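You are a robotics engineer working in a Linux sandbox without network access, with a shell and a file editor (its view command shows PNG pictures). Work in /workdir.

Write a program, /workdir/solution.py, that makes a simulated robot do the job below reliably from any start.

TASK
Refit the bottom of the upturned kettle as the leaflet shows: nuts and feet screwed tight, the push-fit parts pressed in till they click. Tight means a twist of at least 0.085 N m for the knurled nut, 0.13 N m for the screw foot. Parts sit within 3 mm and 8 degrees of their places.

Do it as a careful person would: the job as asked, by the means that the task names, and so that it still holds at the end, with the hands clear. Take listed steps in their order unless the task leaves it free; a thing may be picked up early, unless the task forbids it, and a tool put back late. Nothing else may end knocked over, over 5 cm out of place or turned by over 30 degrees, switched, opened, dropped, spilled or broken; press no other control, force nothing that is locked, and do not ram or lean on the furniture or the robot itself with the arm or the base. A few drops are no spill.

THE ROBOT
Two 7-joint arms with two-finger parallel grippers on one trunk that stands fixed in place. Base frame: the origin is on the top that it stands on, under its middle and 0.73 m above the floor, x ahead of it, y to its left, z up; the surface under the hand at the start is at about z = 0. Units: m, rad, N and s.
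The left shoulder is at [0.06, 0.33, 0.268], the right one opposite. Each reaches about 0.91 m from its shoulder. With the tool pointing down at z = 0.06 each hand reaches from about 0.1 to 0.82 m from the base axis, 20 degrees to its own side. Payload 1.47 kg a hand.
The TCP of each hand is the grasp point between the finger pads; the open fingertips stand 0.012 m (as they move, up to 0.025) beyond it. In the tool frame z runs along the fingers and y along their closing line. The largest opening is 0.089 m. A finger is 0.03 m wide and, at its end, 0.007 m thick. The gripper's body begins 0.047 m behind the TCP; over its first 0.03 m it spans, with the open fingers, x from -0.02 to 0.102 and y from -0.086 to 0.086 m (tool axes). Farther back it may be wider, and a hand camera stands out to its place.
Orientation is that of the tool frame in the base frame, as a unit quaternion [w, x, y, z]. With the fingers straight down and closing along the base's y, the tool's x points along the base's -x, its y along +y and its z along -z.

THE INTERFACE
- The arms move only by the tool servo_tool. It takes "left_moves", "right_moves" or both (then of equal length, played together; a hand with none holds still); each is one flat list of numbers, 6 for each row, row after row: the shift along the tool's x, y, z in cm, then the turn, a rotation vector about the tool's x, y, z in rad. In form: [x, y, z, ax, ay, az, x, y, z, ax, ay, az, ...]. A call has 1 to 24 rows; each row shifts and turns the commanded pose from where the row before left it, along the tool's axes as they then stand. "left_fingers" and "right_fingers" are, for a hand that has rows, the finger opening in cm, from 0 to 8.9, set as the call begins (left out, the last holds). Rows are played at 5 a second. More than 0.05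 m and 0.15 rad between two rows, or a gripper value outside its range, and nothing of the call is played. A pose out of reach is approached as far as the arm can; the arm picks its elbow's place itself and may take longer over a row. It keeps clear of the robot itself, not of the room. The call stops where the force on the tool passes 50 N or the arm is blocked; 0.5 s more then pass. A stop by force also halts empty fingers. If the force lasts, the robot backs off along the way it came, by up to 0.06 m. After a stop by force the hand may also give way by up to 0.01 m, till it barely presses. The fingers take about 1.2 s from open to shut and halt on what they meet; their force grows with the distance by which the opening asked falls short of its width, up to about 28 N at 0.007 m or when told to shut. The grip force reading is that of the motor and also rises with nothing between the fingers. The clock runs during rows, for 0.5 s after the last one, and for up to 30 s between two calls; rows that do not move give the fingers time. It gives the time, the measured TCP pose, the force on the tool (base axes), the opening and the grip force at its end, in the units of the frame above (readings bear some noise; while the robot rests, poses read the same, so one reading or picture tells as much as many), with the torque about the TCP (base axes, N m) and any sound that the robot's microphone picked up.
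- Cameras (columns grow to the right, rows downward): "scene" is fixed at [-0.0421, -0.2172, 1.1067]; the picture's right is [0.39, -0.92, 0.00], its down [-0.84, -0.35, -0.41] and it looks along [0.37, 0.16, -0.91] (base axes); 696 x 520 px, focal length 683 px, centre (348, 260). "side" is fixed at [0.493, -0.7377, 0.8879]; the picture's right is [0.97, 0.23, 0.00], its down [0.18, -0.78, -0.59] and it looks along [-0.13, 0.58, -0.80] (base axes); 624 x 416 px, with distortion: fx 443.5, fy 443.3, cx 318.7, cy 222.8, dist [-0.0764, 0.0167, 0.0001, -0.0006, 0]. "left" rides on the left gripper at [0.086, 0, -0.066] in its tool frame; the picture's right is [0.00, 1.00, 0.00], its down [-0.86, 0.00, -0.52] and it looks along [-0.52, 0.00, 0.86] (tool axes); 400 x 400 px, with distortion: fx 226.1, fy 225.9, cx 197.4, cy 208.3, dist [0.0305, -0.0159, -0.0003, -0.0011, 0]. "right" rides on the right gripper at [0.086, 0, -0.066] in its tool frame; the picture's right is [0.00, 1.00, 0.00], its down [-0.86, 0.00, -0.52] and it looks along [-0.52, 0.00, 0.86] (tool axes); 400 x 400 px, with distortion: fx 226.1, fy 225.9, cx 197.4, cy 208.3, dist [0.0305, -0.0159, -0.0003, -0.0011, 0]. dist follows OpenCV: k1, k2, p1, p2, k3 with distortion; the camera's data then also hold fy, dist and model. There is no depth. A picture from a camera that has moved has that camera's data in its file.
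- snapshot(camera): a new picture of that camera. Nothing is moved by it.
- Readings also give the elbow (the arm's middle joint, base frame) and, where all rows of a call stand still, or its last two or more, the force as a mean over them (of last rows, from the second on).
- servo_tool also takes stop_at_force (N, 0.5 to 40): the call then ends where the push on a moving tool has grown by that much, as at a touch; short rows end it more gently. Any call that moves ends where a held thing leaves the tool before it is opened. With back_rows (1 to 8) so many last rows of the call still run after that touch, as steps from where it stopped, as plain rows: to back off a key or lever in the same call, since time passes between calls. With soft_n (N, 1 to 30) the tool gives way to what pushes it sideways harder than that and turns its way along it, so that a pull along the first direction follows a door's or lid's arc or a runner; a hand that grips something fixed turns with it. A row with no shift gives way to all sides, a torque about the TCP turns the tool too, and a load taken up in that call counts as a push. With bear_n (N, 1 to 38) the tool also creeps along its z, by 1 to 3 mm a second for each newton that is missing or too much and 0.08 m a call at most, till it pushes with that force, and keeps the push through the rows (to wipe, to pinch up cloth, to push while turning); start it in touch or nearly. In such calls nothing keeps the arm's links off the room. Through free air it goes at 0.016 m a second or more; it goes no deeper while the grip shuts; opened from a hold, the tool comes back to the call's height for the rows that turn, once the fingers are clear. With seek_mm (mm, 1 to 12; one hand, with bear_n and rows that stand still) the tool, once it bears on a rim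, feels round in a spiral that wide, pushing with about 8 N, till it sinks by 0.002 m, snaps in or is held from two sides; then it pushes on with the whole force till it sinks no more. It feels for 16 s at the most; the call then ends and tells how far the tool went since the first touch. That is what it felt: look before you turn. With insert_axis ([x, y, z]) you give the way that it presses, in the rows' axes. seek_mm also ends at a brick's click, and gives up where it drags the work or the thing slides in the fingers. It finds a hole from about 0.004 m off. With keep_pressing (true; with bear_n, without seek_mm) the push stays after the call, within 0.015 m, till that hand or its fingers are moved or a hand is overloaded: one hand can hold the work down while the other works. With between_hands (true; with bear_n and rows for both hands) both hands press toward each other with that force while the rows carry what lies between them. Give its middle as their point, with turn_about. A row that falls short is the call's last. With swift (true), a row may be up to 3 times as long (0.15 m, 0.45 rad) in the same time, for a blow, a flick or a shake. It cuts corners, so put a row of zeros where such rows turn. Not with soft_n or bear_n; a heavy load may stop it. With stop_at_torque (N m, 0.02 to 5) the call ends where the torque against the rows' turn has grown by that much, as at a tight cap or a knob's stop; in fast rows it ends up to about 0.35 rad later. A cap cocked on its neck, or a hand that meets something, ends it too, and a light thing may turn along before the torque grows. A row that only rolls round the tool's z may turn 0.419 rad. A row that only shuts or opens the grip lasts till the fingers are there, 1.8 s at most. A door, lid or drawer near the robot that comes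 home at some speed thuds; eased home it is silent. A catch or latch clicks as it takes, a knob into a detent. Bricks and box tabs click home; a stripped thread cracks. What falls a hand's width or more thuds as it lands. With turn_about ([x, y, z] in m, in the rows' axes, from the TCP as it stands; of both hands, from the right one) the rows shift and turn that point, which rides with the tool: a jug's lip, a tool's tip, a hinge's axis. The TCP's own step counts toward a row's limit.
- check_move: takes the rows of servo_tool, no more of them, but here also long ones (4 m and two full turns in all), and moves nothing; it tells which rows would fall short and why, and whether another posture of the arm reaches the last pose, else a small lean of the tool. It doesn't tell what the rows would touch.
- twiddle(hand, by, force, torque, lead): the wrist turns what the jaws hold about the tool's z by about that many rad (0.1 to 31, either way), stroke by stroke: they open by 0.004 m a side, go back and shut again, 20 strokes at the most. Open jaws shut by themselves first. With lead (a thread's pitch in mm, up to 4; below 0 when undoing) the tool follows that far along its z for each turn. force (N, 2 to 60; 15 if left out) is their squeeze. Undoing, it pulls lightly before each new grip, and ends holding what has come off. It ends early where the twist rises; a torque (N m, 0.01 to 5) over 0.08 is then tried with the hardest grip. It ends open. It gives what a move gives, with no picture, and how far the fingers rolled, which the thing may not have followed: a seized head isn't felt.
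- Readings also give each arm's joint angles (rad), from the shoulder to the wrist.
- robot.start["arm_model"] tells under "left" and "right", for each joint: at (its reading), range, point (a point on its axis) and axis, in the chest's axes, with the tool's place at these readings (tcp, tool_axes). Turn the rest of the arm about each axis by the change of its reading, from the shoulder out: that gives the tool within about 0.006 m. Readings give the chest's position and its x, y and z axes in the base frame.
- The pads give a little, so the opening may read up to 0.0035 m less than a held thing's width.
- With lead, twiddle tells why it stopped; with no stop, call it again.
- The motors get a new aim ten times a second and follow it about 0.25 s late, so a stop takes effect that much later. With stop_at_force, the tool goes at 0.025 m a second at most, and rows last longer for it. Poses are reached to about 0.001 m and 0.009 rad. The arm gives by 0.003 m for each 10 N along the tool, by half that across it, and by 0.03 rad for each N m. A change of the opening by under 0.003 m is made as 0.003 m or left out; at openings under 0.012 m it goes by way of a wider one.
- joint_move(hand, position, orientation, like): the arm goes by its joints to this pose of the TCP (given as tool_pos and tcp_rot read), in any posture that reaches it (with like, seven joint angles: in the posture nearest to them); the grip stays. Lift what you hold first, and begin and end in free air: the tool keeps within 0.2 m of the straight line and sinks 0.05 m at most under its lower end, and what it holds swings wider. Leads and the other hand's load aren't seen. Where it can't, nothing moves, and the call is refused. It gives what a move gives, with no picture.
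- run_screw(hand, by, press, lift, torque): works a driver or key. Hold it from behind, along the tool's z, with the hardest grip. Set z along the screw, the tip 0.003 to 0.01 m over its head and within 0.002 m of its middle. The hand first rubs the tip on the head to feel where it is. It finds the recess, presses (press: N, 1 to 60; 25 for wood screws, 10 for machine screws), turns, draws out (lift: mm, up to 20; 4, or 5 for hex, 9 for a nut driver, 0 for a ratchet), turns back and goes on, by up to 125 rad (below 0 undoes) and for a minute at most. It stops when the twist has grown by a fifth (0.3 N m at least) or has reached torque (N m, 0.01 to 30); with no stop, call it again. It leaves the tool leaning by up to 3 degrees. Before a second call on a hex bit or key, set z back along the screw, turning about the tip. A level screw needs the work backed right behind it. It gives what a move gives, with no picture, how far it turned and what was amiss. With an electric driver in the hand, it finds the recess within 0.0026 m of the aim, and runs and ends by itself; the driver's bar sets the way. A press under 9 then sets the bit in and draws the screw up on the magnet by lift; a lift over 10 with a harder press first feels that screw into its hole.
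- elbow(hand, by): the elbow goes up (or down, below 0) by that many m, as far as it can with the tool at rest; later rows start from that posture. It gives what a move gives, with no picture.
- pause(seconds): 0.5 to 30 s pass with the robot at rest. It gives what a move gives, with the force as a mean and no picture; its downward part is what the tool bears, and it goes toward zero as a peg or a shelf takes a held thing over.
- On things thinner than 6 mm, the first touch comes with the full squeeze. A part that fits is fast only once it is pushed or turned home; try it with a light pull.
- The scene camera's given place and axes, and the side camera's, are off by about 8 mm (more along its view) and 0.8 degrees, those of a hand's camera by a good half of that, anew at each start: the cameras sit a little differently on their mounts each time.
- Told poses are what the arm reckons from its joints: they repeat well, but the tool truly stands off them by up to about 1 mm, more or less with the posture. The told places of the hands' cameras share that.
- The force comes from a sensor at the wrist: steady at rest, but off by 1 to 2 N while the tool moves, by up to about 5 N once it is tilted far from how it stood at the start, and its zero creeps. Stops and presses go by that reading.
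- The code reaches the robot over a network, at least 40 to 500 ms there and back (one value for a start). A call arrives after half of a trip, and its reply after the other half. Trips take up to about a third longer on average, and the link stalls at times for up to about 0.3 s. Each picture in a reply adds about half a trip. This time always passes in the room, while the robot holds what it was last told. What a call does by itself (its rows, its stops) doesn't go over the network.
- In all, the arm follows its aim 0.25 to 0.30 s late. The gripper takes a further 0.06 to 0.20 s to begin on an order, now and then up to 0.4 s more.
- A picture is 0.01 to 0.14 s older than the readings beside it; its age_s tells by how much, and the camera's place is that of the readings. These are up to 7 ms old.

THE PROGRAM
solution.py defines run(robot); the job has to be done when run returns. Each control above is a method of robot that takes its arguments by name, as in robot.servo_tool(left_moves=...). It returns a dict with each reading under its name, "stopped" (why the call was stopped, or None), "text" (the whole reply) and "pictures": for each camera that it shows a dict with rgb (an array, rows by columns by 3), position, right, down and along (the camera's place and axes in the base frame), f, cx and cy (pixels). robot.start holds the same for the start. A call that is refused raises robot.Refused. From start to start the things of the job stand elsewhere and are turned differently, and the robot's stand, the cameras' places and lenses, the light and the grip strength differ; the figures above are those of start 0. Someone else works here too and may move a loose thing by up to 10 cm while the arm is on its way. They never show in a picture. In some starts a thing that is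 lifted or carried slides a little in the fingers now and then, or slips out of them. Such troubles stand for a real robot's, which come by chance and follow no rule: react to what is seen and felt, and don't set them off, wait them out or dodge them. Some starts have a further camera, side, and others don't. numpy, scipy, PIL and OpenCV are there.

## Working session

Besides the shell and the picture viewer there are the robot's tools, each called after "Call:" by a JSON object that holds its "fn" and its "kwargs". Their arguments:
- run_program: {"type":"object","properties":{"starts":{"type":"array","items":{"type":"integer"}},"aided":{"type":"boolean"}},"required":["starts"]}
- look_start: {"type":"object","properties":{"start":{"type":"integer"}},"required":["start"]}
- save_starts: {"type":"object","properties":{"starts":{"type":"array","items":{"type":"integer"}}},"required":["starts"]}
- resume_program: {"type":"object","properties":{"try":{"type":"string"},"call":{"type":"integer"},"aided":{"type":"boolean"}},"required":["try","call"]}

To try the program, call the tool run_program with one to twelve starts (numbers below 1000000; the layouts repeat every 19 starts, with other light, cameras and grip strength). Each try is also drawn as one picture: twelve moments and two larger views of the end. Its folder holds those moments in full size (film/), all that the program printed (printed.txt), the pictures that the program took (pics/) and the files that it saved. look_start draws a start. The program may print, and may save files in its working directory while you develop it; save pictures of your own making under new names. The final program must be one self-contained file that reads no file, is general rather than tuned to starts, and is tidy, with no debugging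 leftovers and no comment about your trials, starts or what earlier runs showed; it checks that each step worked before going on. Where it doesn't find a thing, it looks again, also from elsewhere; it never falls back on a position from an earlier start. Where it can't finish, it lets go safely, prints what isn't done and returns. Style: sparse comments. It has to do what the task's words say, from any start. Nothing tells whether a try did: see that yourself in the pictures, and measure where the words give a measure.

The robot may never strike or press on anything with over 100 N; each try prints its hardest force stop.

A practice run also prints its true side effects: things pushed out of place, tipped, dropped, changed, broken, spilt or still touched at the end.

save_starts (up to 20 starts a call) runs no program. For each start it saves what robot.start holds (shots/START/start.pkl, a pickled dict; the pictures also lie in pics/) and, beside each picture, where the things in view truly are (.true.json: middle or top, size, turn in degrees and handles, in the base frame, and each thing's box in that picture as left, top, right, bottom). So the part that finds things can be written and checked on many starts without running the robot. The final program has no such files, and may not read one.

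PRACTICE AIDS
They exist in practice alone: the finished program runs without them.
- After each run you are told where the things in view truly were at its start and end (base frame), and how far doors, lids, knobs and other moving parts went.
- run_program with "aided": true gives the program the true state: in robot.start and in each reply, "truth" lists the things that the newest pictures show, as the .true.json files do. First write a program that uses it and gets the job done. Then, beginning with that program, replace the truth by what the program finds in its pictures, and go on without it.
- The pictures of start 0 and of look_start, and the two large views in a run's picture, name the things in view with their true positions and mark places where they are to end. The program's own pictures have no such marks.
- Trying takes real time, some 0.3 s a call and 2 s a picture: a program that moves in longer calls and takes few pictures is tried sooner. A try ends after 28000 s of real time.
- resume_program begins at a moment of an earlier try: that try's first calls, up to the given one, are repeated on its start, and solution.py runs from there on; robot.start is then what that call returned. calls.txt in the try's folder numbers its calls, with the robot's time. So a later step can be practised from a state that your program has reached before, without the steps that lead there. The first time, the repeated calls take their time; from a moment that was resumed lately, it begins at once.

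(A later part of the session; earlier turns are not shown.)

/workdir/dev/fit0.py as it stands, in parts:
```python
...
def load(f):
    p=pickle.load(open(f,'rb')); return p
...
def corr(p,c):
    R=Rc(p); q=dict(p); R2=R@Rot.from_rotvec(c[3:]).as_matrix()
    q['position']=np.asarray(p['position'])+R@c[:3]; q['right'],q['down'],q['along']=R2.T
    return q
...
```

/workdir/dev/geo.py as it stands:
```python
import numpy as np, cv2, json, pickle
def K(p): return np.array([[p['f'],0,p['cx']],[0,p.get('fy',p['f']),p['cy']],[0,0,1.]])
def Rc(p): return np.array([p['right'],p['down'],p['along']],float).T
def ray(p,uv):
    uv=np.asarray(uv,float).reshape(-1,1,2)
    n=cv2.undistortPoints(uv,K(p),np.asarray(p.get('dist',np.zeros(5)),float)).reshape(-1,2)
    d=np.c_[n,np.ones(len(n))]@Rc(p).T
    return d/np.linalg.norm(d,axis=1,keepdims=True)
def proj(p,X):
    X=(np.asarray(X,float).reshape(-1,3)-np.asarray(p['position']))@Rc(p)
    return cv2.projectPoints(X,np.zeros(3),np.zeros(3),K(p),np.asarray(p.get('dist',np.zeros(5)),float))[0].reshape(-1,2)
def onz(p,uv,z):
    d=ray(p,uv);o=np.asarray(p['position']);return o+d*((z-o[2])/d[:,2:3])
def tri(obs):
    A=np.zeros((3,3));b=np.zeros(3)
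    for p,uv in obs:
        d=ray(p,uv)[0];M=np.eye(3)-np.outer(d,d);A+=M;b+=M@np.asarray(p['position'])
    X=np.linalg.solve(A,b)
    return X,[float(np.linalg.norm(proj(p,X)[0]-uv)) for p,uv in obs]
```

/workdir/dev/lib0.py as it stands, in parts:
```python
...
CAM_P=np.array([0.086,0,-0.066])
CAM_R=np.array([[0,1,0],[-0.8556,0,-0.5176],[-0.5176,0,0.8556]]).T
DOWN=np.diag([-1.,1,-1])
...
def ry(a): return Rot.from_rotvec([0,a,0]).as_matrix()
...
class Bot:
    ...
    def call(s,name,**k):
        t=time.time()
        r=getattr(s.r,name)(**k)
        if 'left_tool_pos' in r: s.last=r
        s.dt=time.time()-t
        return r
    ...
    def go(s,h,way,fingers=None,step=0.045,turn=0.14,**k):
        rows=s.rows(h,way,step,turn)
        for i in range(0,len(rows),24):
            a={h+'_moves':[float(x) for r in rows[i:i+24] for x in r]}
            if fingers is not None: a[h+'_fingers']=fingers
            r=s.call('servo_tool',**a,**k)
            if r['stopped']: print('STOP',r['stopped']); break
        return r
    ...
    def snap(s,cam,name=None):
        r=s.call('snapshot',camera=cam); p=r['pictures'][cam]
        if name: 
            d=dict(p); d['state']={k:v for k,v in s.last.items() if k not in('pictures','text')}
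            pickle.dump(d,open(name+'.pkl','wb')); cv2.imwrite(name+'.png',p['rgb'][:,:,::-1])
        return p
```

```bash
cd /workdir/dev && cat > t1.py <<'E'
from fit0 import *
P=[load(f'../runs/003_start0/ket{j}.pkl') for j in range(8)]+[load(f'../runs/002_start0/ket{j}.pkl') for j in range(1,5)]
print([p['state']['time_s'] for p in P[:8]])
X=np.array([tri([(P[0],np.array([206,131.])),(P[6],np.array([241,193.]))])[0],tri([(P[0],np.array([206,180.])),(P[6],np.array([197,184.]))])[0]])
print(X)
def blob(p,kind,uv):
    im=gaussian_filter(p['rgb'].astype(float),(0.7,0.7,0))+8
    r,g,b=np.log(im).transpose(2,0,1)
    s=(r-g) if kind=='red' else (b-g)
    w=np.zeros(s.shape,np.uint8); cv2.circle(w,tuple(int(x) for x in uv),30,1,-1)
    s=s-np.median(s[w>0])
    m=((s>0.25)&(w>0)).astype(np.uint8)
    cs,_=cv2.findContours(m,cv2.RETR_EXTERNAL,cv2.CHAIN_APPROX_NONE)
    c=max(cs,key=lambda c:cv2.contourArea(cv2.convexHull(c)))
    M=cv2.moments(cv2.convexHull(c)); return np.array([M['m10']/M['m00'],M['m01']/M['m00']])
O=[[blob(p,k,u) for k,u in zip(('red','blue'),proj(p,X))] for p in P]
def res(x):
    return np.concatenate([(proj(corr(p,x[:6]),x[6:].reshape(2,3))-o).ravel() for p,o in zip(P,O)]+[x[:3]/0.02,x[3:6]/0.05])
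r=least_squares(res,np.r_[np.zeros(6),X.ravel()],loss='soft_l1')
print(r.x.round(4),res(r.x).round(1))
pickle.dump(r.x,open('c0.pkl','wb'))
Q=[corr(p,r.x[:6]) for p in P]
def T(*a): 
    X,e=tri([(Q[i],np.array(u)) for i,u in a]); print(X.round(4),np.round(e,1))
f0=lambda x,y:(0,[x/3.5+10-.36,y/3.5-.36]); f6=lambda x,y:(6,[(x-980)/3.5+100-.36,y/3.5-.36])
print('centre ring');T(f0(513,545),f6(1438,500))
print('spigot top');T(f0(287,437),f6(1645,339))
print('stud top');T(f0(463,341),f6(1668,580))
print('stud2 top');T(f0(523,778),f6(1232,492))
print('post');T(f0(76,156),f6(1990,425))
print('post2');T(f0(328,932),f6(1072,212))
print('post2 sh');T(f0(352,880),f6(1105,217))
print('post3');T(f0(930,633),f6(1373,925))
print('pilot');T(f0(362,660),f6(1360,270))
print('rect');T(f0(190,556),f6(1560,92))
E
python3 t1.py
```

```text
[54.2, 56.3, 58.3, 60.3, 62.3, 64.3, 66.3, 68.3]
[[ 0.3915195  -0.09102679  0.17455128]
 [ 0.42010368 -0.09069594  0.17415237]]
[ 4.000e-04 -8.400e-03  3.400e-03 -7.700e-03 -1.100e-03  4.000e-04
  3.897e-01 -9.070e-02  1.584e-01  4.201e-01 -9.030e-02  1.582e-01] [ 0.1  0.2 -0.4 -0.1  0.5 -0.   0.7  0.4  0.2  0.2 -0.5  0.3 -0.2 -0.1
 -0.2 -0.   0.4  0.2 -0.3 -0.1  0.5 -0.5 -0.4 -0.7 -0.1  0.1  0.1 -0.2
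 -0.1  0.1  0.1  0.  -0.1  0.1 -0.1  0.3  0.1 -0.2 -0.3 -0.1  0.3  0.4
  0.8  0.8 -0.4 -0.8 -0.3 -0.4  0.  -0.4  0.2 -0.2 -0.   0. ]
centre ring
[ 0.405  -0.1213  0.1541] [0.2 0.2]
spigot top
[ 0.3844 -0.1524  0.1648] [0.2 0.2]
stud top
[ 0.37   -0.1215  0.1746] [0.2 0.1]
stud2 top
[ 0.4401 -0.1203  0.1761] [1.4 1.7]
post
[ 0.3518 -0.153   0.1949] [1.  0.8]
post2
[ 0.4588 -0.1514  0.196 ] [0.2 0.3]
post2 sh
[ 0.4583 -0.1513  0.1836] [0.1 0.2]
post3
[ 0.4033 -0.0586  0.1957] [0.3 0.2]
pilot
[ 0.4269 -0.152   0.1564] [0. 0.]
rect
[ 0.4057 -0.1774  0.1581] [0.5 0.7]
```

```bash
cd /workdir/dev && cat > vis.py <<'E'
import numpy as np, cv2
from scipy.spatial.transform import Rotation as Rot
from scipy.ndimage import map_coordinates

def rotv(v): return Rot.from_rotvec(v).as_matrix()
def rz(a): return rotv([0,0,a])
def frame(R=np.eye(3),p=(0,0,0)):
    T=np.eye(4);T[:3,:3]=R;T[:3,3]=p;return T
def inv(T): return frame(T[:3,:3].T,-T[:3,:3].T@T[:3,3])
def xf(T,X): return np.asarray(X)@T[:3,:3].T+T[:3,3]
def nudge(x): return frame(rotv(x[3:6]),x[:3])

class View:
    def __init__(s,p,fix=np.eye(4)):
        s.told=frame(np.array([p['right'],p['down'],p['along']],float).T,p['position'])
        s.T=s.told@fix
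        s.f=np.array([p['f'],p.get('fy',p['f'])]);s.c=np.array([p['cx'],p['cy']])
        s.dist=np.asarray(p.get('dist',np.zeros(5)),float)
        s.rgb=p['rgb']
        s.soft=cv2.GaussianBlur(p['rgb'].astype(np.float32),(0,0),0.6)
    def pix(s,X):
        z=np.maximum(X[...,2],1e-3);x=X[...,0]/z;y=X[...,1]/z
        k1,k2,p1,p2,k3=s.dist;r=np.minimum(x*x+y*y,2.0);g=1+r*(k1+r*(k2+r*k3))
        return np.stack([x*g+2*p1*x*y+p2*(r+2*x*x),y*g+p1*(r+2*y*y)+2*p2*x*y],-1)*s.f+s.c
    def project(s,X): return s.pix(xf(inv(s.T),X))

# prism: x,y,hx,hy,r,z0,z1,cut  (mm)
def cyl(d,z0,z1,x=0,y=0,cut=0): return (x,y,d/2,d/2,d/2,z0,z1,cut)
def box(a,b,z0,z1,x=0,y=0,r=0.3,cut=0): return (x,y,a/2,b/2,r,z0,z1,cut)
def model(*p):
    m=np.array(p,float);m[:,:7]/=1000;return m
def sdf(m,X):
    d=np.full(X.shape[:-1],1.0)
    for x,y,hx,hy,r,z0,z1,cut in m:
        a=np.abs(X[...,0]-x)-hx+r;b=np.abs(X[...,1]-y)-hy+r
        e=np.hypot(np.maximum(a,0),np.maximum(b,0))+np.minimum(np.maximum(a,b),0)-r
        h=np.maximum(z0-X[...,2],X[...,2]-z1)
        e=np.hypot(np.maximum(e,0),np.maximum(h,0))+np.minimum(np.maximum(e,h),0)
        d=np.maximum(d,-e) if cut else np.minimum(d,e)
    return d
def outline(pr,n):
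    x,y,hx,hy,r=pr[:5]
    if hx==hy==r:
        a=np.arange(n)*2*np.pi/n;N=np.c_[np.cos(a),np.sin(a)];return N*r+[x,y],N
    P=[];N=[];k=max(n//5,2);c=max(n//20,1)
    for i,(sx,sy) in enumerate(((1,1),(-1,1),(-1,-1),(1,-1))):
        a=(i+(np.arange(c)+.5)/c)*np.pi/2;m=np.c_[np.cos(a),np.sin(a)]
        A=np.array([sx*(hx-r),sy*(hy-r)]);P.append(A+m*r);N.append(m)
        m=np.round([np.cos((i+1)*np.pi/2),np.sin((i+1)*np.pi/2)]);B=A*(2*np.abs(m)-1)
        t=((np.arange(k)+.5)/k)[:,None];P.append(A+(B-A)*t+m*r);N.append(np.tile(m,(k,1)))
    return np.vstack(P)+[x,y],np.vstack(N)
def edges(m,eye,ns):
    P=[];T=[];I=[]
    for i,pr in enumerate(m):
        if not ns[i]: continue
        o,N=outline(pr,ns[i]);t=np.c_[-N[:,1],N[:,0],0*N[:,0]]
        for j,z in enumerate(pr[5:7]): P.append(np.c_[o,np.full(len(o),z)]);T.append(t);I.append(np.tile([i,j],(len(o),1)))
        if not pr[7]:
            x,y,hx,hy,r=pr[:5]
            C=np.array([(x+a*(hx-r),y+b*(hy-r)) for a in(-1,1) for b in(-1,1)])-eye[:2]
            D=np.hypot(*C.T);a0=np.arctan2(y-eye[1],x-eye[0])
            A=(np.arctan2(C[:,1],C[:,0])-a0+np.pi)%(2*np.pi)-np.pi;W=np.arcsin(np.minimum(r/D,1))
            k=max(ns[i]//5,2);z=pr[5]+(pr[6]-pr[5])*(np.arange(k)+.5)/k
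            for sg in(-1,1):
                j=np.argmax(sg*A+W);a=a0+A[j]+sg*W[j]
                q=eye[:2]+D[j]*np.cos(W[j])*np.array([np.cos(a),np.sin(a)])
                P.append(np.c_[np.tile(q,(k,1)),z]);T.append(np.tile([0,0,1.],(k,1)));I.append(np.tile([i,2],(k,1)))
    return np.vstack(P),np.vstack(T),np.vstack(I)
STEPS=np.r_[np.arange(0.8,12,0.7),np.arange(12,70,2.0)]/1000
def visible(m,P,eye):
    d=eye-P;d/=np.linalg.norm(d,axis=1,keepdims=True)
    return (np.abs(sdf(m,P))<2e-4)&(sdf(m,P[:,None]+d[:,None]*STEPS[:,None]).min(1)>-5e-5)
def find_edges(v,uv,n,reach):
    t=np.arange(-reach-1,reach+1.01,0.5);side=np.c_[-n[:,1],n[:,0]]
    pr=0
    for k in(-1,0,1):
        g=(uv[:,None]+n[:,None]*t[:,None]+k*side[:,None]).astype(np.float32)
        pr=pr+cv2.remap(v.soft,g[...,0],g[...,1],cv2.INTER_CUBIC,borderMode=cv2.BORDER_REPLICATE)/3
    g=np.linalg.norm(pr[:,2:]-pr[:,:-2],axis=2);t=t[1:-1]
    peak=(g[:,1:-1]>=g[:,2:])&(g[:,1:-1]>=g[:,:-2])
    sc=g[:,1:-1]*peak*np.exp(-0.5*(t[1:-1]/(0.6*reach))**2)
    j=sc.argmax(1)+1;i=np.arange(len(j));a,b,c=g[i,j-1],g[i,j],g[i,j+1]
    off=t[j]+0.25*np.clip((a-c)/np.minimum(a-2*b+c,-1e-6),-1,1)
    return off,b*(sc.max(1)>0)
E
cat > pfit.py <<'E'
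from vis import *
import pickle
from scipy.optimize import least_squares
def pfit(pics,build,par,free,pose,cal,ns,freecal=True,iters=(3,2.5,2,1.5,1.5,1.5),posefree=(0,1,2,5),draw=None,use=None,occl=None,zoom=3,crop=None):
    """pics: picture dicts; build(par)->model; pose 4x4; cal 4x4"""
    V=[View(p) for p in pics]; par=dict(par)
    for reach in iters:
        m=build(par);obs=[]
        for v in V:
            T=inv(v.told@cal)@pose;eye=inv(T)[:3,3]
            P,Tn,I=edges(m,eye,ns);ok=visible(m if occl is None else np.vstack([m,occl]),P,eye)
            if use is not None: ok&=use(I)
            uv=v.pix(xf(T,P));d=v.pix(xf(T,P+Tn*1e-4))-uv;L=np.linalg.norm(d,axis=1);n=np.c_[d[:,1],-d[:,0]]/(L[:,None]+1e-9)
            ok&=(uv>4).all(1)&(uv<395).all(1)&(L>0.03)
            off,g=find_edges(v,uv[ok],n[ok],reach)
            obs.append((v,ok,uv[ok]+n[ok]*off[:,None],n[ok],np.sqrt(np.clip((g-3)/25,0,1)),I[ok]))
        def un(x):
            q=dict(par)
            for k,a in zip(free,x[12:]): q[k]=par[k]+a*1000
            d=np.zeros(6);d[list(posefree)]=x[list(posefree)]
            return q,pose@nudge(d),cal@nudge(x[6:12]*freecal)
        def res(x,raw=False):
            q,po,ca=un(x);m=build(q);r=[]
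            for v,ok,e,n,w,I in obs:
                T=inv(v.told@ca)@po;P=edges(m,inv(T)[:3,3],ns)[0][ok]
                r.append(((v.pix(xf(T,P))-e)*n).sum(1)*(1 if raw else w))
            return r if raw else np.concatenate(r+[x*30])
        r=least_squares(res,np.zeros(12+len(free)),loss='cauchy',f_scale=0.35,diff_step=None,x_scale=1e-3,max_nfev=6)
        raw=res(r.x,True); par,pose,cal=un(r.x)
    print('rms',np.sqrt(np.median(r.fun**2)),{k:round(par[k],2) for k in free})
    print('pose',pose[:3,3].round(5),np.degrees(Rot.from_matrix(pose[:3,:3]).as_rotvec()).round(2),'cal',(cal[:3,3]*1000).round(2),np.degrees(Rot.from_matrix(cal[:3,:3]).as_rotvec()).round(2))
    if draw:
        ims=[]
        for k in draw:
            v,ok,e,n,w,I=obs[k];T=inv(v.told@cal)@pose;P=edges(build(par),inv(T)[:3,3],ns)[0][ok];uv=v.pix(xf(T,P))
            im=cv2.resize(v.rgb[:,:,::-1],None,fx=zoom,fy=zoom,interpolation=cv2.INTER_CUBIC)
            for u in uv: cv2.circle(im,tuple(int(a*16) for a in (u+.5)*zoom-.5),14,(0,255,0),-1,cv2.LINE_AA,4)
            if crop:
                c=np.clip((uv.min(0)+uv.max(0))/2,crop/2,400-crop/2).astype(int)-crop//2; im=im[c[1]*zoom:(c[1]+crop)*zoom,c[0]*zoom:(c[0]+crop)*zoom]
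            ims.append(im)
        pfit.ims=ims
    pfit.obs=obs;pfit.raw=raw
    return par,pose,cal
def load(f): return pickle.load(open(f,'rb'))
E
cat > t2.py <<'E'
from pfit import *
P=[load(f'../runs/003_start0/ket{j}.pkl') for j in range(8)]+[load(f'../runs/002_start0/ket{j}.pkl') for j in range(1,5)]
c=load('c0.pkl'); cal=nudge(c[:6]); pose=frame(rz(-np.pi/2),[0.405,-0.1213,0.151])
par=dict(D=137,D2=146,z2=-3,lu=-31,lv=15,la=15,lb=11.5,lai=11,lbi=7.5,lh=7,ru=56,ra=21,rb=15,rai=17,rbi=11,rh=7,pu=31,pv=21.5,pd=13,pdi=9,ph=6,cd=22,cdi=19,ch=3,su=31,sv=-21,sd=6,sh=14,tv=35,td=4,th=24,R=62,Pd=10,Ph=33,Qd=5,Qh=45)
def build(p):
    g=type('o',(),p);L=[cyl(g.D2,-30,g.z2),cyl(g.D,g.z2,0)]
    for s in(-1,1): L+=[box(g.la,g.lb,0,g.lh,g.lu,s*g.lv,3),box(g.lai,g.lbi,0,g.lh+.01,g.lu,s*g.lv,1,1)]
    L+=[box(g.ra,g.rb,0,g.rh,g.ru,0,3),box(g.rai,g.rbi,0,g.rh+.01,g.ru,0,1,1),cyl(g.pd,0,g.ph,g.pu,g.pv),cyl(g.pdi,0,g.ph+.01,g.pu,g.pv,1),cyl(g.cd,0,g.ch),cyl(g.cdi,0,g.ch+.01,cut=1),cyl(g.sd,0,g.sh,g.su,g.sv),cyl(g.td,0,g.th,0,g.tv),cyl(g.td,0,g.th,0,-g.tv)]
    for a in(60,180,300):
        x,y=g.R*np.cos(np.radians(a)),g.R*np.sin(np.radians(a)); L+=[cyl(g.Pd,0,g.Ph,x,y),cyl(g.Qd,g.Ph,g.Qh,x,y)]
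    return model(*L)
ns=[80,80]+[20]*10+[15]*9
use=lambda I:~((I[:,0]<2)&(I[:,1]!=1))
par,pose,cal=pfit(P,build,par,list(par),pose,cal,ns,draw=[0,6,3,9],use=use,crop=280)
pickle.dump((par,pose,cal),open('k0.pkl','wb'))
cv2.imwrite('/tmp/a.png',np.vstack([np.hstack(pfit.ims[:2]),np.hstack(pfit.ims[2:])]))
E
time python3 t2.py
```

```text
rms 0.2431558407563631 {'D': np.float64(132.26), 'D2': np.float64(144.47), 'z2': np.float64(-2.05), 'lu': np.float64(-30.14), 'lv': np.float64(15.09), 'la': np.float64(15.88), 'lb': np.float64(12.0), 'lai': np.float64(10.86), 'lbi': np.float64(6.82), 'lh': np.float64(0.15), 'ru': np.float64(56.15), 'ra': np.float64(21.48), 'rb': np.float64(15.94), 'rai': np.float64(17.23), 'rbi': np.float64(11.08), 'rh': np.float64(4.59), 'pu': np.float64(31.26), 'pv': np.float64(21.17), 'pd': np.float64(14.16), 'pdi': np.float64(8.9), 'ph': np.float64(0.18), 'cd': np.float64(21.76), 'cdi': np.float64(18.51), 'ch': np.float64(1.11), 'su': np.float64(30.86), 'sv': np.float64(-21.0), 'sd': np.float64(5.05), 'sh': np.float64(12.7), 'tv': np.float64(35.14), 'td': np.float64(3.82), 'th': np.float64(20.53), 'R': np.float64(61.27), 'Pd': np.float64(9.88), 'Ph': np.float64(31.5), 'Qd': np.float64(4.85), 'Qh': np.float64(43.33)}
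pose [ 0.40502 -0.12063  0.15479] [  0.     0.   -89.85] cal [-0.31 -6.09  3.04] [0.29 0.13 0.72]
real	0m56.637s
user	1m0.431s
sys	0m0.084s
```

View /tmp/a.png

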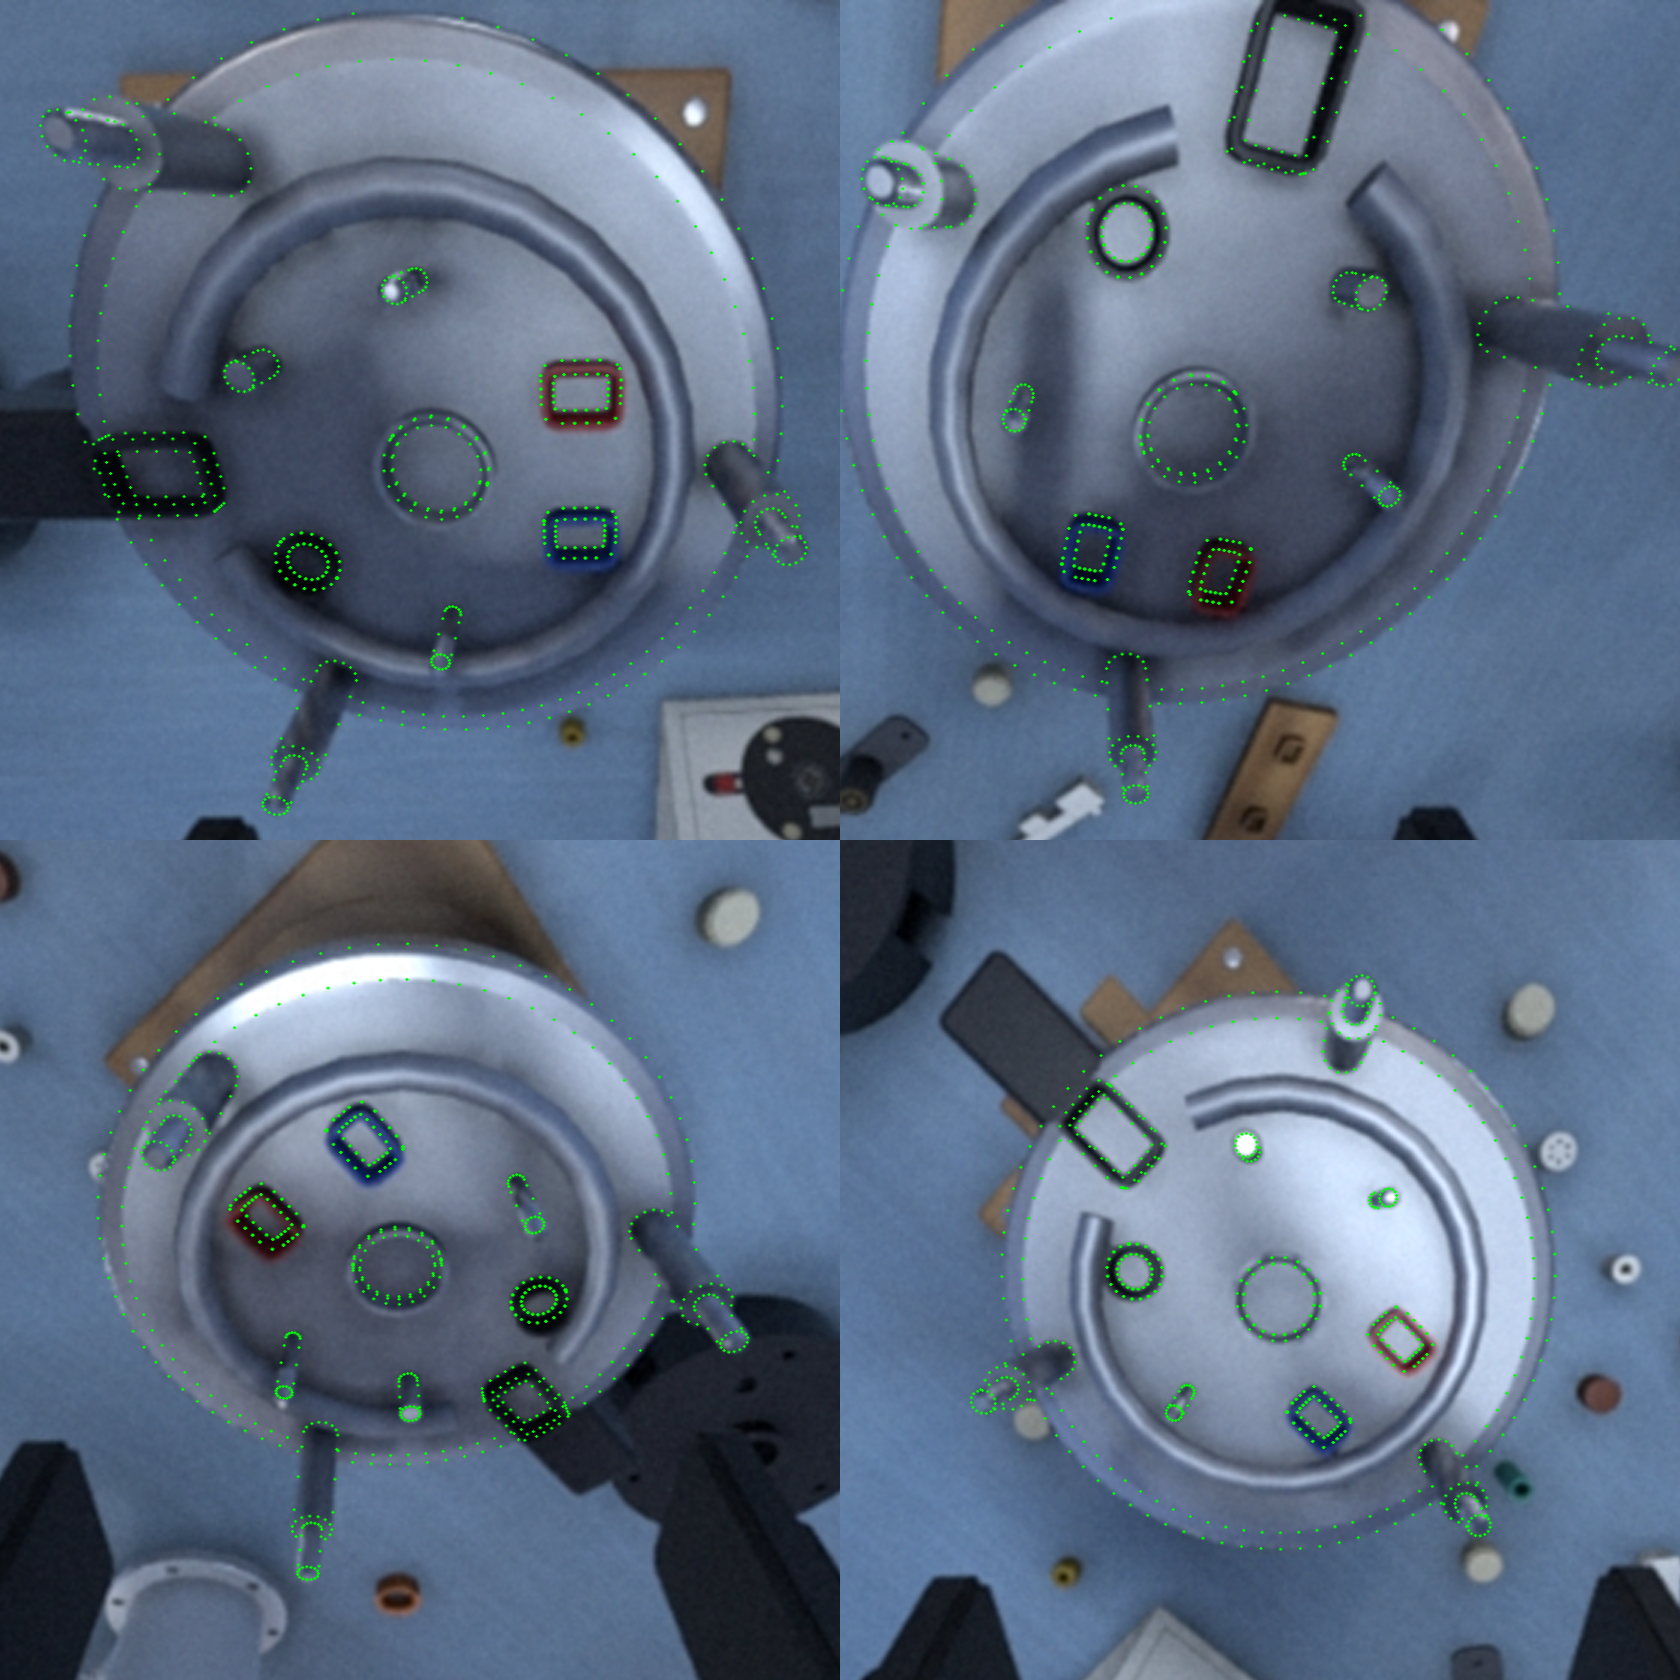

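```bash
cd /workdir; cat dev/lib0.py > solution.py; cat >> solution.py <<'E'
def quat(R):
    q=Rot.from_matrix(R).as_quat(); return [float(q[3]),*map(float,q[:3])]
def run(robot):
    b=Bot(robot); h='right'
    def st(h,t=''): print(t,b.last['time_s'],round(b.dt,2),b.last[h+'_tool_pos'],b.last[h+'_tcp_rot'],b.last[h+'_joint angles'],b.last[h+'_ft_force'],b.last['stopped'])
    def jm(h,p,R,like=None):
        k={} if like is None else dict(like=like)
        try: r=b.call('joint_move',hand=h,position=[float(x) for x in p],orientation=quat(R),**k); st(h,'jm'); return r
        except robot.Refused as e: print('refused',e)
    c=np.array([0.405,-0.121,0.154])
    r=jm('left',[0.35,0.3,0.3],rz(2.0)@DOWN,[0,-0.3,0,2.2,0,1.3,-1]); print(r['text']); print(list(r))
    b.go(h,[([0.42,-0.12,0.25],rz(-0.7)@DOWN)]); st(h)
    for i in range(3): p=b.snap(h,f'settle{i}'); st(h,str((p['position'],p['age_s']))); 
    print(b.call('snapshot',camera=h)['text'])
    b.call('pause',seconds=0.5); st(h); b.snap(h,'settle3')
    for d in (0.02,0.02,0.02,0.05,0.05,-0.05,-0.05,0.1,-0.1,-0.1):
        b.call('servo_tool',right_moves=[d,0,0,0,0,0]); print(d,b.last['time_s'],b.last['right_tool_pos'])
    rows=b.rows(h,[([0.15,-0.33,0.03],DOWN)],0.2,1)
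    r=b.call('check_move',right_moves=[float(x) for r in rows for x in r]); print(b.dt,r)
    rows=b.rows(h,[([0.07,0.033,0.03],rz(-2)@DOWN)],0.2,1)
    r=b.call('check_move',right_moves=[float(x) for r in rows for x in r]); print(b.dt,r)
    rows=b.rows(h,[([0.3,-0.2,0.1],rz(-2)@DOWN)],0.2,1)
    r=b.call('check_move',right_moves=[float(x) for r in rows for x in r]); print(b.dt,r)
    j=0
    for yaw,tilt,d in [(0,0.3,0.15),(-1.0,0.0,0.15),(-2.1,0.35,0.14),(-3.1,-0.2,0.17),(-4.2,0.3,0.14),(-5.2,0.0,0.15),(-4.7,0.55,0.2),(-3.6,0.1,0.22),(-2.6,-0.3,0.17),(-1.5,0.5,0.17),(-0.5,-0.3,0.2)]:
        R=rz(yaw)@ry(tilt)@DOWN; a=(R@CAM_R)[:,2]; p=c-a*d-R@CAM_P; p[2]=max(p[2],0.235)
        q=list(b.last[h+'_joint angles']); q[0]=0.55;q[2]=0;q[6]=-2.6-yaw
        jm(h,p,R,q); b.call('pause',seconds=0.5); st(h,str(p.round(4))); b.snap(h,f'ket{j}'); j+=1
    jm(h,[0.3,-0.25,0.25],rz(-1.57)@DOWN)
    # look at the left hand
    jm('left',[0.3,0.05,0.28],rz(np.pi)@DOWN)
    R=rz(np.pi/2)@ry(-1.0)@DOWN@rz(np.pi)
    R=rz(np.pi/2)@ry(-1.9)@DOWN
    b.snap('scene','sc0'); b.snap('side','sd0')
    jm('left',[0.35,0.3,0.3],rz(2.0)@DOWN)
    # touch the table
    b.go(h,[([0.25,-0.22,0.06],rz(-1.57)@DOWN)],fingers=1.2); st(h)
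    r=b.go(h,[([0.25,-0.22,0.015],rz(-1.57)@DOWN)],stop_at_force=3,step=0.005); st(h); print(r['text'])
    b.call('pause',seconds=0.5); st(h); b.snap(h,'touch')
    for i in range(3):
        b.call('servo_tool',right_moves=[0,0,-0.04,0,0,0]); st(h)
    b.go(h,[([0.25,-0.22,0.1],rz(-1.57)@DOWN)],fingers=0); st(h); print(b.last['text']); b.snap(h,'shut')
    for w in (2,3,4.5,6,8.9):
        b.call('servo_tool',right_moves=[0]*6,right_fingers=w); st(h,str((w,b.last['right_gripper_width'],b.last['right_gripper_force']))); b.snap(h,f'w{w}')
E
```

```text
(no output)
```

Call:
{"fn": "run_program", "kwargs": {"starts": [0]}}

```text
start 0: the program ran to its end; ended at 75 s after 78 calls; force stops 0; side effects: none; picture: runs/005_start0/film.png
truly, at the start (base frame, m): thermal cut-out middle [0.341, 0.034, 0.007], turned 96.0 degrees; kettle control middle [0.505, 0.136, 0.015], turned -36.0 degrees; ceramic spacer middle [0.23, 0.23, 0.007], turned 144.0 degrees; ceramic spacer middle [0.296, -0.007, 0.007], turned 106.0 degrees; steam pipe middle [0.4, 0.036, 0.013], turned -5.0 degrees; coupler seal middle [0.18, -0.408, 0.006], turned -16.0 degrees; bottom cover middle [0.434, -0.388, 0.022], turned 106.0 degrees; knurled nut middle [0.601, -0.087, 0.006], turned -82.0 degrees; knurled nut middle [0.229, 0.173, 0.006], turned 2.0 degrees; red link middle [0.459, 0.261, 0.006], turned 6.0 degrees; blue link middle [0.329, 0.298, 0.006], turned 57.0 degrees; pilot light middle [0.111, -0.103, 0.006], turned 177.0 degrees; switch arm middle [0.394, 0.155, 0.005], turned -126.0 degrees; switch paddle middle [0.14, 0.134, 0.006], turned 155.0 degrees; screw foot middle [0.442, 0.061, 0.007], turned 136.0 degrees; screw foot middle [0.546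, -0.153, 0.007], turned -35.0 degrees
truly, at the end (base frame, m): thermal cut-out middle [0.341, 0.034, 0.007], turned 96.0 degrees; kettle control middle [0.505, 0.136, 0.015], turned -36.0 degrees; ceramic spacer middle [0.23, 0.23, 0.007], turned 144.0 degrees; ceramic spacer middle [0.296, -0.007, 0.007], turned 106.0 degrees; steam pipe middle [0.4, 0.036, 0.013], turned -5.0 degrees; coupler seal middle [0.18, -0.408, 0.006], turned -16.0 degrees; bottom cover middle [0.434, -0.388, 0.022], turned 106.0 degrees; knurled nut middle [0.601, -0.087, 0.006], turned -82.0 degrees; knurled nut middle [0.229, 0.173, 0.006], turned 2.0 degrees; red link middle [0.459, 0.261, 0.006], turned 6.0 degrees; blue link middle [0.329, 0.298, 0.006], turned 57.0 degrees; pilot light middle [0.111, -0.103, 0.006], turned 177.0 degrees; switch arm middle [0.394, 0.155, 0.005], turned -126.0 degrees; switch paddle middle [0.14, 0.134, 0.006], turned 155.0 degrees; screw foot middle [0.442, 0.061, 0.007], turned 136.0 degrees; screw foot middle [0.546, -0.153, 0.007], turned -35.0 degrees
: [[1.0, 0.0, 0.0], [0.0, 1.0, 0.0], [0.0, 0.0, 1.0]]
stopped in row 9 (right hand): the force on the tool changed by as much as was asked; the commanded pose now lies on the row's line, as far along as the tool got
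 62.7 0.96 [0.2505, -0.2201, 0.0253] [0.002, 0.707, 0.707, 0.001] [0.157, -0.4, 0.56, 3.107, 0.513, 0.426, -1.363] [0.1, -0.1, 0.3] None
 63.7 0.63 [0.2505, -0.2201, 0.0253] [0.002, 0.707, 0.707, 0.001] [0.157, -0.4, 0.56, 3.107, 0.513, 0.426, -1.363] [0.1, 0.0, 0.3] None
 64.5 0.58 [0.2498, -0.2206, 0.0258] [0.002, 0.706, 0.708, 0.001] [0.162, -0.408, 0.559, 3.11, 0.515, 0.433, -1.363] [0.1, -0.1, -0.3] None
 65.3 0.57 [0.2501, -0.2205, 0.0257] [0.002, 0.706, 0.708, 0.001] [0.161, -0.405, 0.559, 3.108, 0.513, 0.431, -1.363] [0.0, -0.1, -0.2] None
 66.3 0.77 [0.25, -0.2202, 0.1004] [-0.003, 0.707, 0.707, 0.0] [0.171, -0.812, 0.449, 3.042, 0.417, 0.904, -1.347] [-0.1, -0.1, -0.5] None
time_s: 66.3
left_tool_pos: [0.35, 0.3005, 0.3001]
left_tcp_rot: [0.001, 0.842, -0.539, 0.001]
left_ft_force: [-0.1, 0.1, -0.2]
left_torque: [-0.02, -0.02, -0.02]
left_gripper_width: 0.0888
left_gripper_force: 0.1
left_joint angles: [0.255, -0.656, -0.115, 2.405, -0.068, 1.388, -0.963]
left_elbow: [-0.0721, 0.37, 0.5319]
right_tool_pos: [0.25, -0.2202, 0.1004]
right_tcp_rot: [-0.003, 0.707, 0.707, 0.0]
right_ft_force: [-0.1, -0.1, -0.5]
right_torque: [0.02, -0.01, 0.0]
right_gripper_width: 0.0
right_gripper_force: 22.0
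right_joint angles: [0.171, -0.812, 0.449, 3.042, 0.417, 0.904, -1.347]
right_elbow: [-0.1211, -0.338, 0.5041]
right joints allow a turn about the tool's z of: [1.745, -2.793]
chest position: [0.0001, 0.0001, 0.2681]
chest axes: [[1.0, 0.0, 0.0], [0.0, 1.0, 0.0], [0.0, 0.0, 1.0]]
(2, 0.02, 0.1) 67.7 0.88 [0.2502, -0.2201, 0.1003] [-0.003, 0.707, 0.707, -0.001] [0.169, -0.806, 0.45, 3.039, 0.417, 0.904, -1.347] [-0.1, -0.1, -0.2] None
(3, 0.03, 0.1) 69.1 0.91 [0.2502, -0.2201, 0.1003] [-0.003, 0.707, 0.707, -0.001] [0.169, -0.806, 0.45, 3.039, 0.417, 0.904, -1.347] [0.0, 0.1, -0.3] None
(4.5, 0.0448, 0.1) 70.9 1.17 [0.2502, -0.2201, 0.1003] [-0.003, 0.707, 0.707, -0.001] [0.169, -0.806, 0.45, 3.04, 0.417, 0.904, -1.347] [0.1, 0.0, -0.2] None
(6, 0.0599, 0.1) 72.5 0.84 [0.2502, -0.2201, 0.1002] [-0.003, 0.707, 0.707, -0.001] [0.169, -0.806, 0.45, 3.04, 0.417, 0.904, -1.347] [0.2, 0.0, -0.3] None
(8.9, 0.0888, 0.1) 74.3 1.15 [0.2502, -0.2201, 0.1002] [-0.003, 0.707, 0.707, -0.001] [0.169, -0.806, 0.45, 3.04, 0.417, 0.904, -1.347] [-0.1, 0.2, -0.2] None
```

```bash
cd /workdir/runs/005_start0; grep -v -E '^(left|right)_|^chest' printed.txt | head -62 | cut -c1-700; python3 -c "
import cv2,numpy as np
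a=[cv2.imread(f'settle{i}.png',0).astype(np.float32) for i in range(4)]
for i in range(3): print(cv2.phaseCorrelate(a[i][:260],a[3][:260]))
cv2.imwrite('/tmp/a.png',np.vstack([np.hstack([cv2.imread(n+'.png') for n in ('touch','shut','w3','w8.9')]),np.hstack([cv2.resize(cv2.imread(n+'.png'),(800,560)) for n in ('sc0','sd0')])]))
"
```

```text
jm 2.6 1.72 [0.3503, 0.3003, 0.3001] [0.002, 0.841, -0.54, 0.001] [0.12, -0.649, -0.016, 2.403, -0.005, 1.386, -1.033] [-0.3, 0.0, 0.1] None
time_s: 2.6
['stopped', 'text', 'time_s', 'left_tool_pos', 'left_tcp_rot', 'left_ft_force', 'left_torque', 'left_gripper_width', 'left_gripper_force', 'left_joint angles', 'left_elbow', 'right_tool_pos', 'right_tcp_rot', 'right_ft_force', 'right_torque', 'right_gripper_width', 'right_gripper_force', 'right_joint angles', 'right_elbow', 'chest position', 'chest axes', 'pictures']
 4.5 1.2 [0.4193, -0.1197, 0.2497] [-0.001, 0.343, 0.939, -0.003] [0.901, -0.199, -0.346, 2.176, -0.075, 1.159, -1.85] [-0.2, -0.3, 0.1] None
(array([ 0.3546, -0.0648,  0.3167]), 0.138) 4.5 0.46 [0.4193, -0.1197, 0.2497] [-0.001, 0.343, 0.939, -0.003] [0.901, -0.199, -0.346, 2.176, -0.075, 1.159, -1.85] [-0.2, -0.3, 0.1] None
(array([ 0.3545, -0.0649,  0.3168]), 0.132) 4.5 0.39 [0.4193, -0.1197, 0.2497] [-0.001, 0.343, 0.939, -0.003] [0.901, -0.199, -0.346, 2.176, -0.075, 1.159, -1.85] [-0.2, -0.3, 0.1] None
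(array([ 0.3545, -0.0649,  0.3167]), 0.135) 4.5 0.4 [0.4193, -0.1197, 0.2497] [-0.001, 0.343, 0.939, -0.003] [0.901, -0.199, -0.346, 2.176, -0.075, 1.159, -1.85] [-0.2, -0.3, 0.1] None
taken
 6.3 0.87 [0.4194, -0.1199, 0.2499] [-0.001, 0.341, 0.94, -0.002] [0.901, -0.201, -0.347, 2.176, -0.075, 1.157, -1.854] [-0.1, 0.0, 0.2] None
0.02 7.4 [0.4194, -0.1199, 0.2499]
0.02 8.2 [0.4194, -0.1199, 0.2499]
0.02 9.1 [0.4193, -0.1191, 0.2497]
0.05 9.9 [0.4193, -0.1192, 0.2497]
0.05 10.7 [0.418, -0.1186, 0.2499]
-0.05 11.5 [0.4194, -0.1193, 0.2499]
-0.05 12.3 [0.4192, -0.1192, 0.2499]
0.1 13.2 [0.4192, -0.1192, 0.2499]
-0.1 14.0 [0.4192, -0.1192, 0.2499]
-0.1 14.8 [0.4197, -0.1202, 0.2496]
0.35440611839294434 {'stopped': None, 'text': 'right hand would fall short: row 3 (row 3: joint 2, 4 at its end (1 is at the shoulder); short by 0.089 m and 0.14 rad; no clear posture reaches the last pose from here)', 'right hand would fall short': 'row 3 (row 3: joint 2, 4 at its end (1 is at the shoulder); short by 0.089 m and 0.14 rad; no clear posture reaches the last pose from here)', 'pictures': {}}
0.3842043876647949 {'stopped': None, 'text': "right hand would fall short: row 3 (row 3: the arm would meet the robot's body; short by 0.04 m and 0.122 rad; no clear posture reaches the last pose from here)", 'right hand would fall short': "row 3 (row 3: the arm would meet the robot's body; short by 0.04 m and 0.122 rad; no clear posture reaches the last pose from here)", 'pictures': {}}
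0.1173088550567627 {'stopped': None, 'text': 'every row is in reach', 'every row is in reach': '', 'pictures': {}}
jm 16.9 1.2 [0.4319, -0.1211, 0.2354] [-0.15, -0.001, 0.989, 0.0] [0.293, 0.073, 0.154, 1.906, 0.119, 1.438, -2.728] [-0.3, 0.0, 0.5] None
[ 0.4314 -0.121   0.235 ] 18.0 0.87 [0.4318, -0.1214, 0.2353] [-0.15, 0.0, 0.989, -0.001] [0.295, 0.073, 0.15, 1.906, 0.119, 1.438, -2.726] [-0.2, 0.0, 0.1] None
jm 20.3 1.42 [0.4093, -0.1279, 0.2349] [0.001, 0.48, 0.877, 0.001] [0.536, -0.225, -0.01, 2.26, -0.003, 1.103, -1.613] [0.0, -0.1, -0.2] None
[ 0.4095 -0.128   0.235 ] 21.5 0.77 [0.4092, -0.128, 0.235] [0.002, 0.479, 0.878, 0.001] [0.536, -0.225, -0.01, 2.26, -0.003, 1.105, -1.614] [0.0, -0.1, -0.1] None
jm 23.4 1.23 [0.3893, -0.1481, 0.2352] [-0.087, 0.854, 0.49, 0.149] [0.394, -0.529, 0.017, 2.606, 0.297, 0.805, -0.812] [0.1, 0.0, -0.2] None
[ 0.3893 -0.1479  0.235 ] 24.5 0.86 [0.3894, -0.1481, 0.2352] [-0.087, 0.855, 0.49, 0.149] [0.394, -0.529, 0.016, 2.606, 0.297, 0.803, -0.81] [-0.1, 0.0, -0.2] None
jm 26.8 1.5 [0.4224, -0.1202, 0.2345] [0.005, 0.995, 0.02, -0.1] [0.459, -0.026, 0.023, 2.025, 0.084, 1.328, 0.412] [-0.2, -0.1, -0.1] None
[ 0.4227 -0.1203  0.235 ] 28.0 0.71 [0.4224, -0.1203, 0.2345] [0.004, 0.995, 0.021, -0.099] [0.459, -0.028, 0.021, 2.026, 0.084, 1.326, 0.41] [-0.2, 0.0, 0.1] None
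jm 30.7 1.82 [0.3903, -0.0957, 0.2352] [0.076, 0.852, -0.501, 0.131] [0.506, -0.171, 0.251, 2.21, -0.272, 1.185, 1.929] [0.0, 0.0, -0.2] None
[ 0.3909 -0.0959  0.235 ] 31.8 0.92 [0.3906, -0.096, 0.235] [0.076, 0.853, -0.5, 0.13] [0.506, -0.171, 0.25, 2.21, -0.272, 1.185, 1.927] [0.0, 0.0, -0.3] None
jm 33.6 1.17 [0.4091, -0.1142, 0.2349] [-0.001, -0.513, 0.859, 0.0] [0.609, -0.197, -0.052, 2.232, -0.01, 1.11, 2.627] [0.0, -0.1, -0.2] None
[ 0.4089 -0.1136  0.235 ] 34.7 0.69 [0.4091, -0.1139, 0.2349] [-0.001, -0.514, 0.858, 0.0] [0.609, -0.197, -0.052, 2.232, -0.012, 1.11, 2.623] [-0.3, 0.0, -0.2] None
jm 36.3 1.05 [0.404, -0.0805, 0.2531] [0.191, 0.685, -0.676, 0.193] [0.955, 0.147, -0.126, 1.81, -0.349, 1.604, 2.447] [-0.3, 0.1, -0.2] None
[ 0.4045 -0.081   0.2528] 37.4 0.89 [0.404, -0.0808, 0.2528] [0.191, 0.684, -0.677, 0.193] [0.955, 0.147, -0.126, 1.81, -0.349, 1.604, 2.449] [0.1, -0.1, -0.2] None
jm 39.8 1.49 [0.4191, -0.1282, 0.2781] [0.013, 0.973, -0.226, 0.049] [0.843, -0.271, -0.255, 2.18, -0.169, 1.182, 1.112] [-0.1, 0.2, -0.3] None
[ 0.4189 -0.1279  0.2784] 41.0 0.69 [0.4193, -0.128, 0.2782] [0.013, 0.973, -0.227, 0.049] [0.841, -0.271, -0.255, 2.18, -0.171, 1.182, 1.115] [-0.1, 0.0, -0.1] None
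jm 43.2 1.45 [0.4268, -0.1079, 0.2355] [0.04, 0.952, 0.266, -0.143] [0.531, 0.105, 0.014, 1.862, 0.0, 1.473, 0.002] [-0.1, 0.2, -0.3] None
[ 0.4268 -0.1079  0.235 ] 44.3 0.85 [0.4266, -0.1081, 0.2353] [0.04, 0.953, 0.264, -0.143] [0.532, 0.103, 0.012, 1.864, 0.0, 1.473, 0.003] [-0.1, 0.1, 0.0] None
jm 47.1 1.84 [0.4074, -0.1574, 0.2353] [-0.179, 0.661, 0.709, 0.17] [0.454, -0.356, -0.22, 2.449, 0.496, 1.007, -1.658] [-0.2, 0.0, -0.1] None
[ 0.4076 -0.1573  0.235 ] 48.3 0.68 [0.4074, -0.1573, 0.2351] [-0.179, 0.661, 0.709, 0.168] [0.454, -0.356, -0.22, 2.447, 0.494, 1.007, -1.656] [-0.2, -0.1, -0.1] None
jm 50.1 1.21 [0.3631, -0.0985, 0.2496] [0.146, 0.244, 0.958, -0.038] [0.168, -0.461, 0.567, 2.403, -0.049, 1.025, -1.918] [-0.1, -0.1, -0.3] None
[ 0.363  -0.0981  0.2492] 51.2 0.65 [0.3631, -0.0987, 0.2494] [0.145, 0.245, 0.958, -0.038] [0.169, -0.459, 0.565, 2.403, -0.049, 1.025, -1.918] [0.0, -0.1, -0.4] None
jm 52.7 0.99 [0.2999, -0.2498, 0.2502] [-0.002, 0.708, 0.707, 0.002] [-0.124, -0.857, 0.335, 2.623, 0.262, 1.354, -1.525] [-0.4, 0.2, -0.1] None
jm 54.8 1.49 [0.3007, 0.0501, 0.2799] [-0.001, 1.0, -0.002, 0.0] [-0.634, -1.019, 0.995, 2.185, 0.796, 1.648, 0.12] [0.0, 0.3, -0.1] None
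jm 57.2 1.53 [0.35, 0.3006, 0.3002] [0.001, 0.842, -0.539, 0.001] [0.257, -0.656, -0.117, 2.403, -0.068, 1.389, -0.965] [-0.1, 0.2, -0.1] None
 58.9 1.18 [0.2495, -0.2203, 0.0598] [0.002, 0.707, 0.707, 0.001] [0.106, -0.656, 0.614, 3.087, 0.574, 0.696, -1.415] [-0.2, 0.2, -0.2] None
STOP stopped in row 9 (right hand): the force on the tool changed by as much as was asked; the commanded pose now lies on the row's line, as far along as the tool got
 61.6 1.76 [0.2505, -0.2201, 0.0252] [0.002, 0.706, 0.708, 0.001] [0.157, -0.398, 0.559, 3.107, 0.511, 0.426, -1.365] [0.1, -0.5, 0.6] stopped in row 9 (right hand): the force on the tool changed by as much as was asked; the commanded pose now lies on the row's line, as far along as the tool got
time_s: 61.6
right joints allow a turn about the tool's z of: [0.0, -2.793]
stopped in row 9 (right hand): the force on the tool changed by as much as was asked; the commanded pose now lies on the row's line, as far along as the tool got
 62.7 0.96 [0.2505, -0.2201, 0.0253] [0.002, 0.707, 0.707, 0.001] [0.157, -0.4, 0.56, 3.107, 0.513, 0.426, -1.363] [0.1, -0.1, 0.3] None
 63.7 0.63 [0.2505, -0.2201, 0.0253] [0.002, 0.707, 0.707, 0.001] [0.157, -0.4, 0.56, 3.107, 0.513, 0.426, -1.363] [0.1, 0.0, 0.3] None
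 64.5 0.58 [0.2498, -0.2206, 0.0258] [0.002, 0.706, 0.708, 0.001] [0.162, -0.408, 0.559, 3.11, 0.515, 0.433, -1.363] [0.1, -0.1, -0.3] None
 65.3 0.57 [0.2501, -0.2205, 0.0257] [0.002, 0.706, 0.708, 0.001] [0.161, -0.405, 0.559, 3.108, 0.513, 0.431, -1.363] [0.0, -0.1, -0.2] None
 66.3 0.77 [0.25, -0.2202, 0.1004] [-0.003, 0.707, 0.707, 0.0] [0.171, -0.812, 0.449, 3.042, 0.417, 0.904, -1.347] [-0.1, -0.1, -0.5] None
time_s: 66.3
right joints allow a turn about the tool's z of: [1.745, -2.793]
(2, 0.02, 0.1) 67.7 0.88 [0.2502, -0.2201, 0.1003] [-0.003, 0.707, 0.707, -0.001] [0.169, -0.806, 0.45, 3.039, 0.417, 0.904, -1.347] [-0.1, -0.1, -0.2] None
(3, 0.03, 0.1) 69.1 0.91 [0.2502, -0.2201, 0.1003] [-0.003, 0.707, 0.707, -0.001] [0.169, -0.806, 0.45, 3.039, 0.417, 0.904, -1.347] [0.0, 0.1, -0.3] None
((-0.22734707669275167, -0.43255993325405484), 1.0277995198567709)
((-0.007496526207006582, -0.04272499294523868), 1.0238107291327583)
((-0.03636231479092089, -0.010825730389740329), 1.0304064242045086)
```

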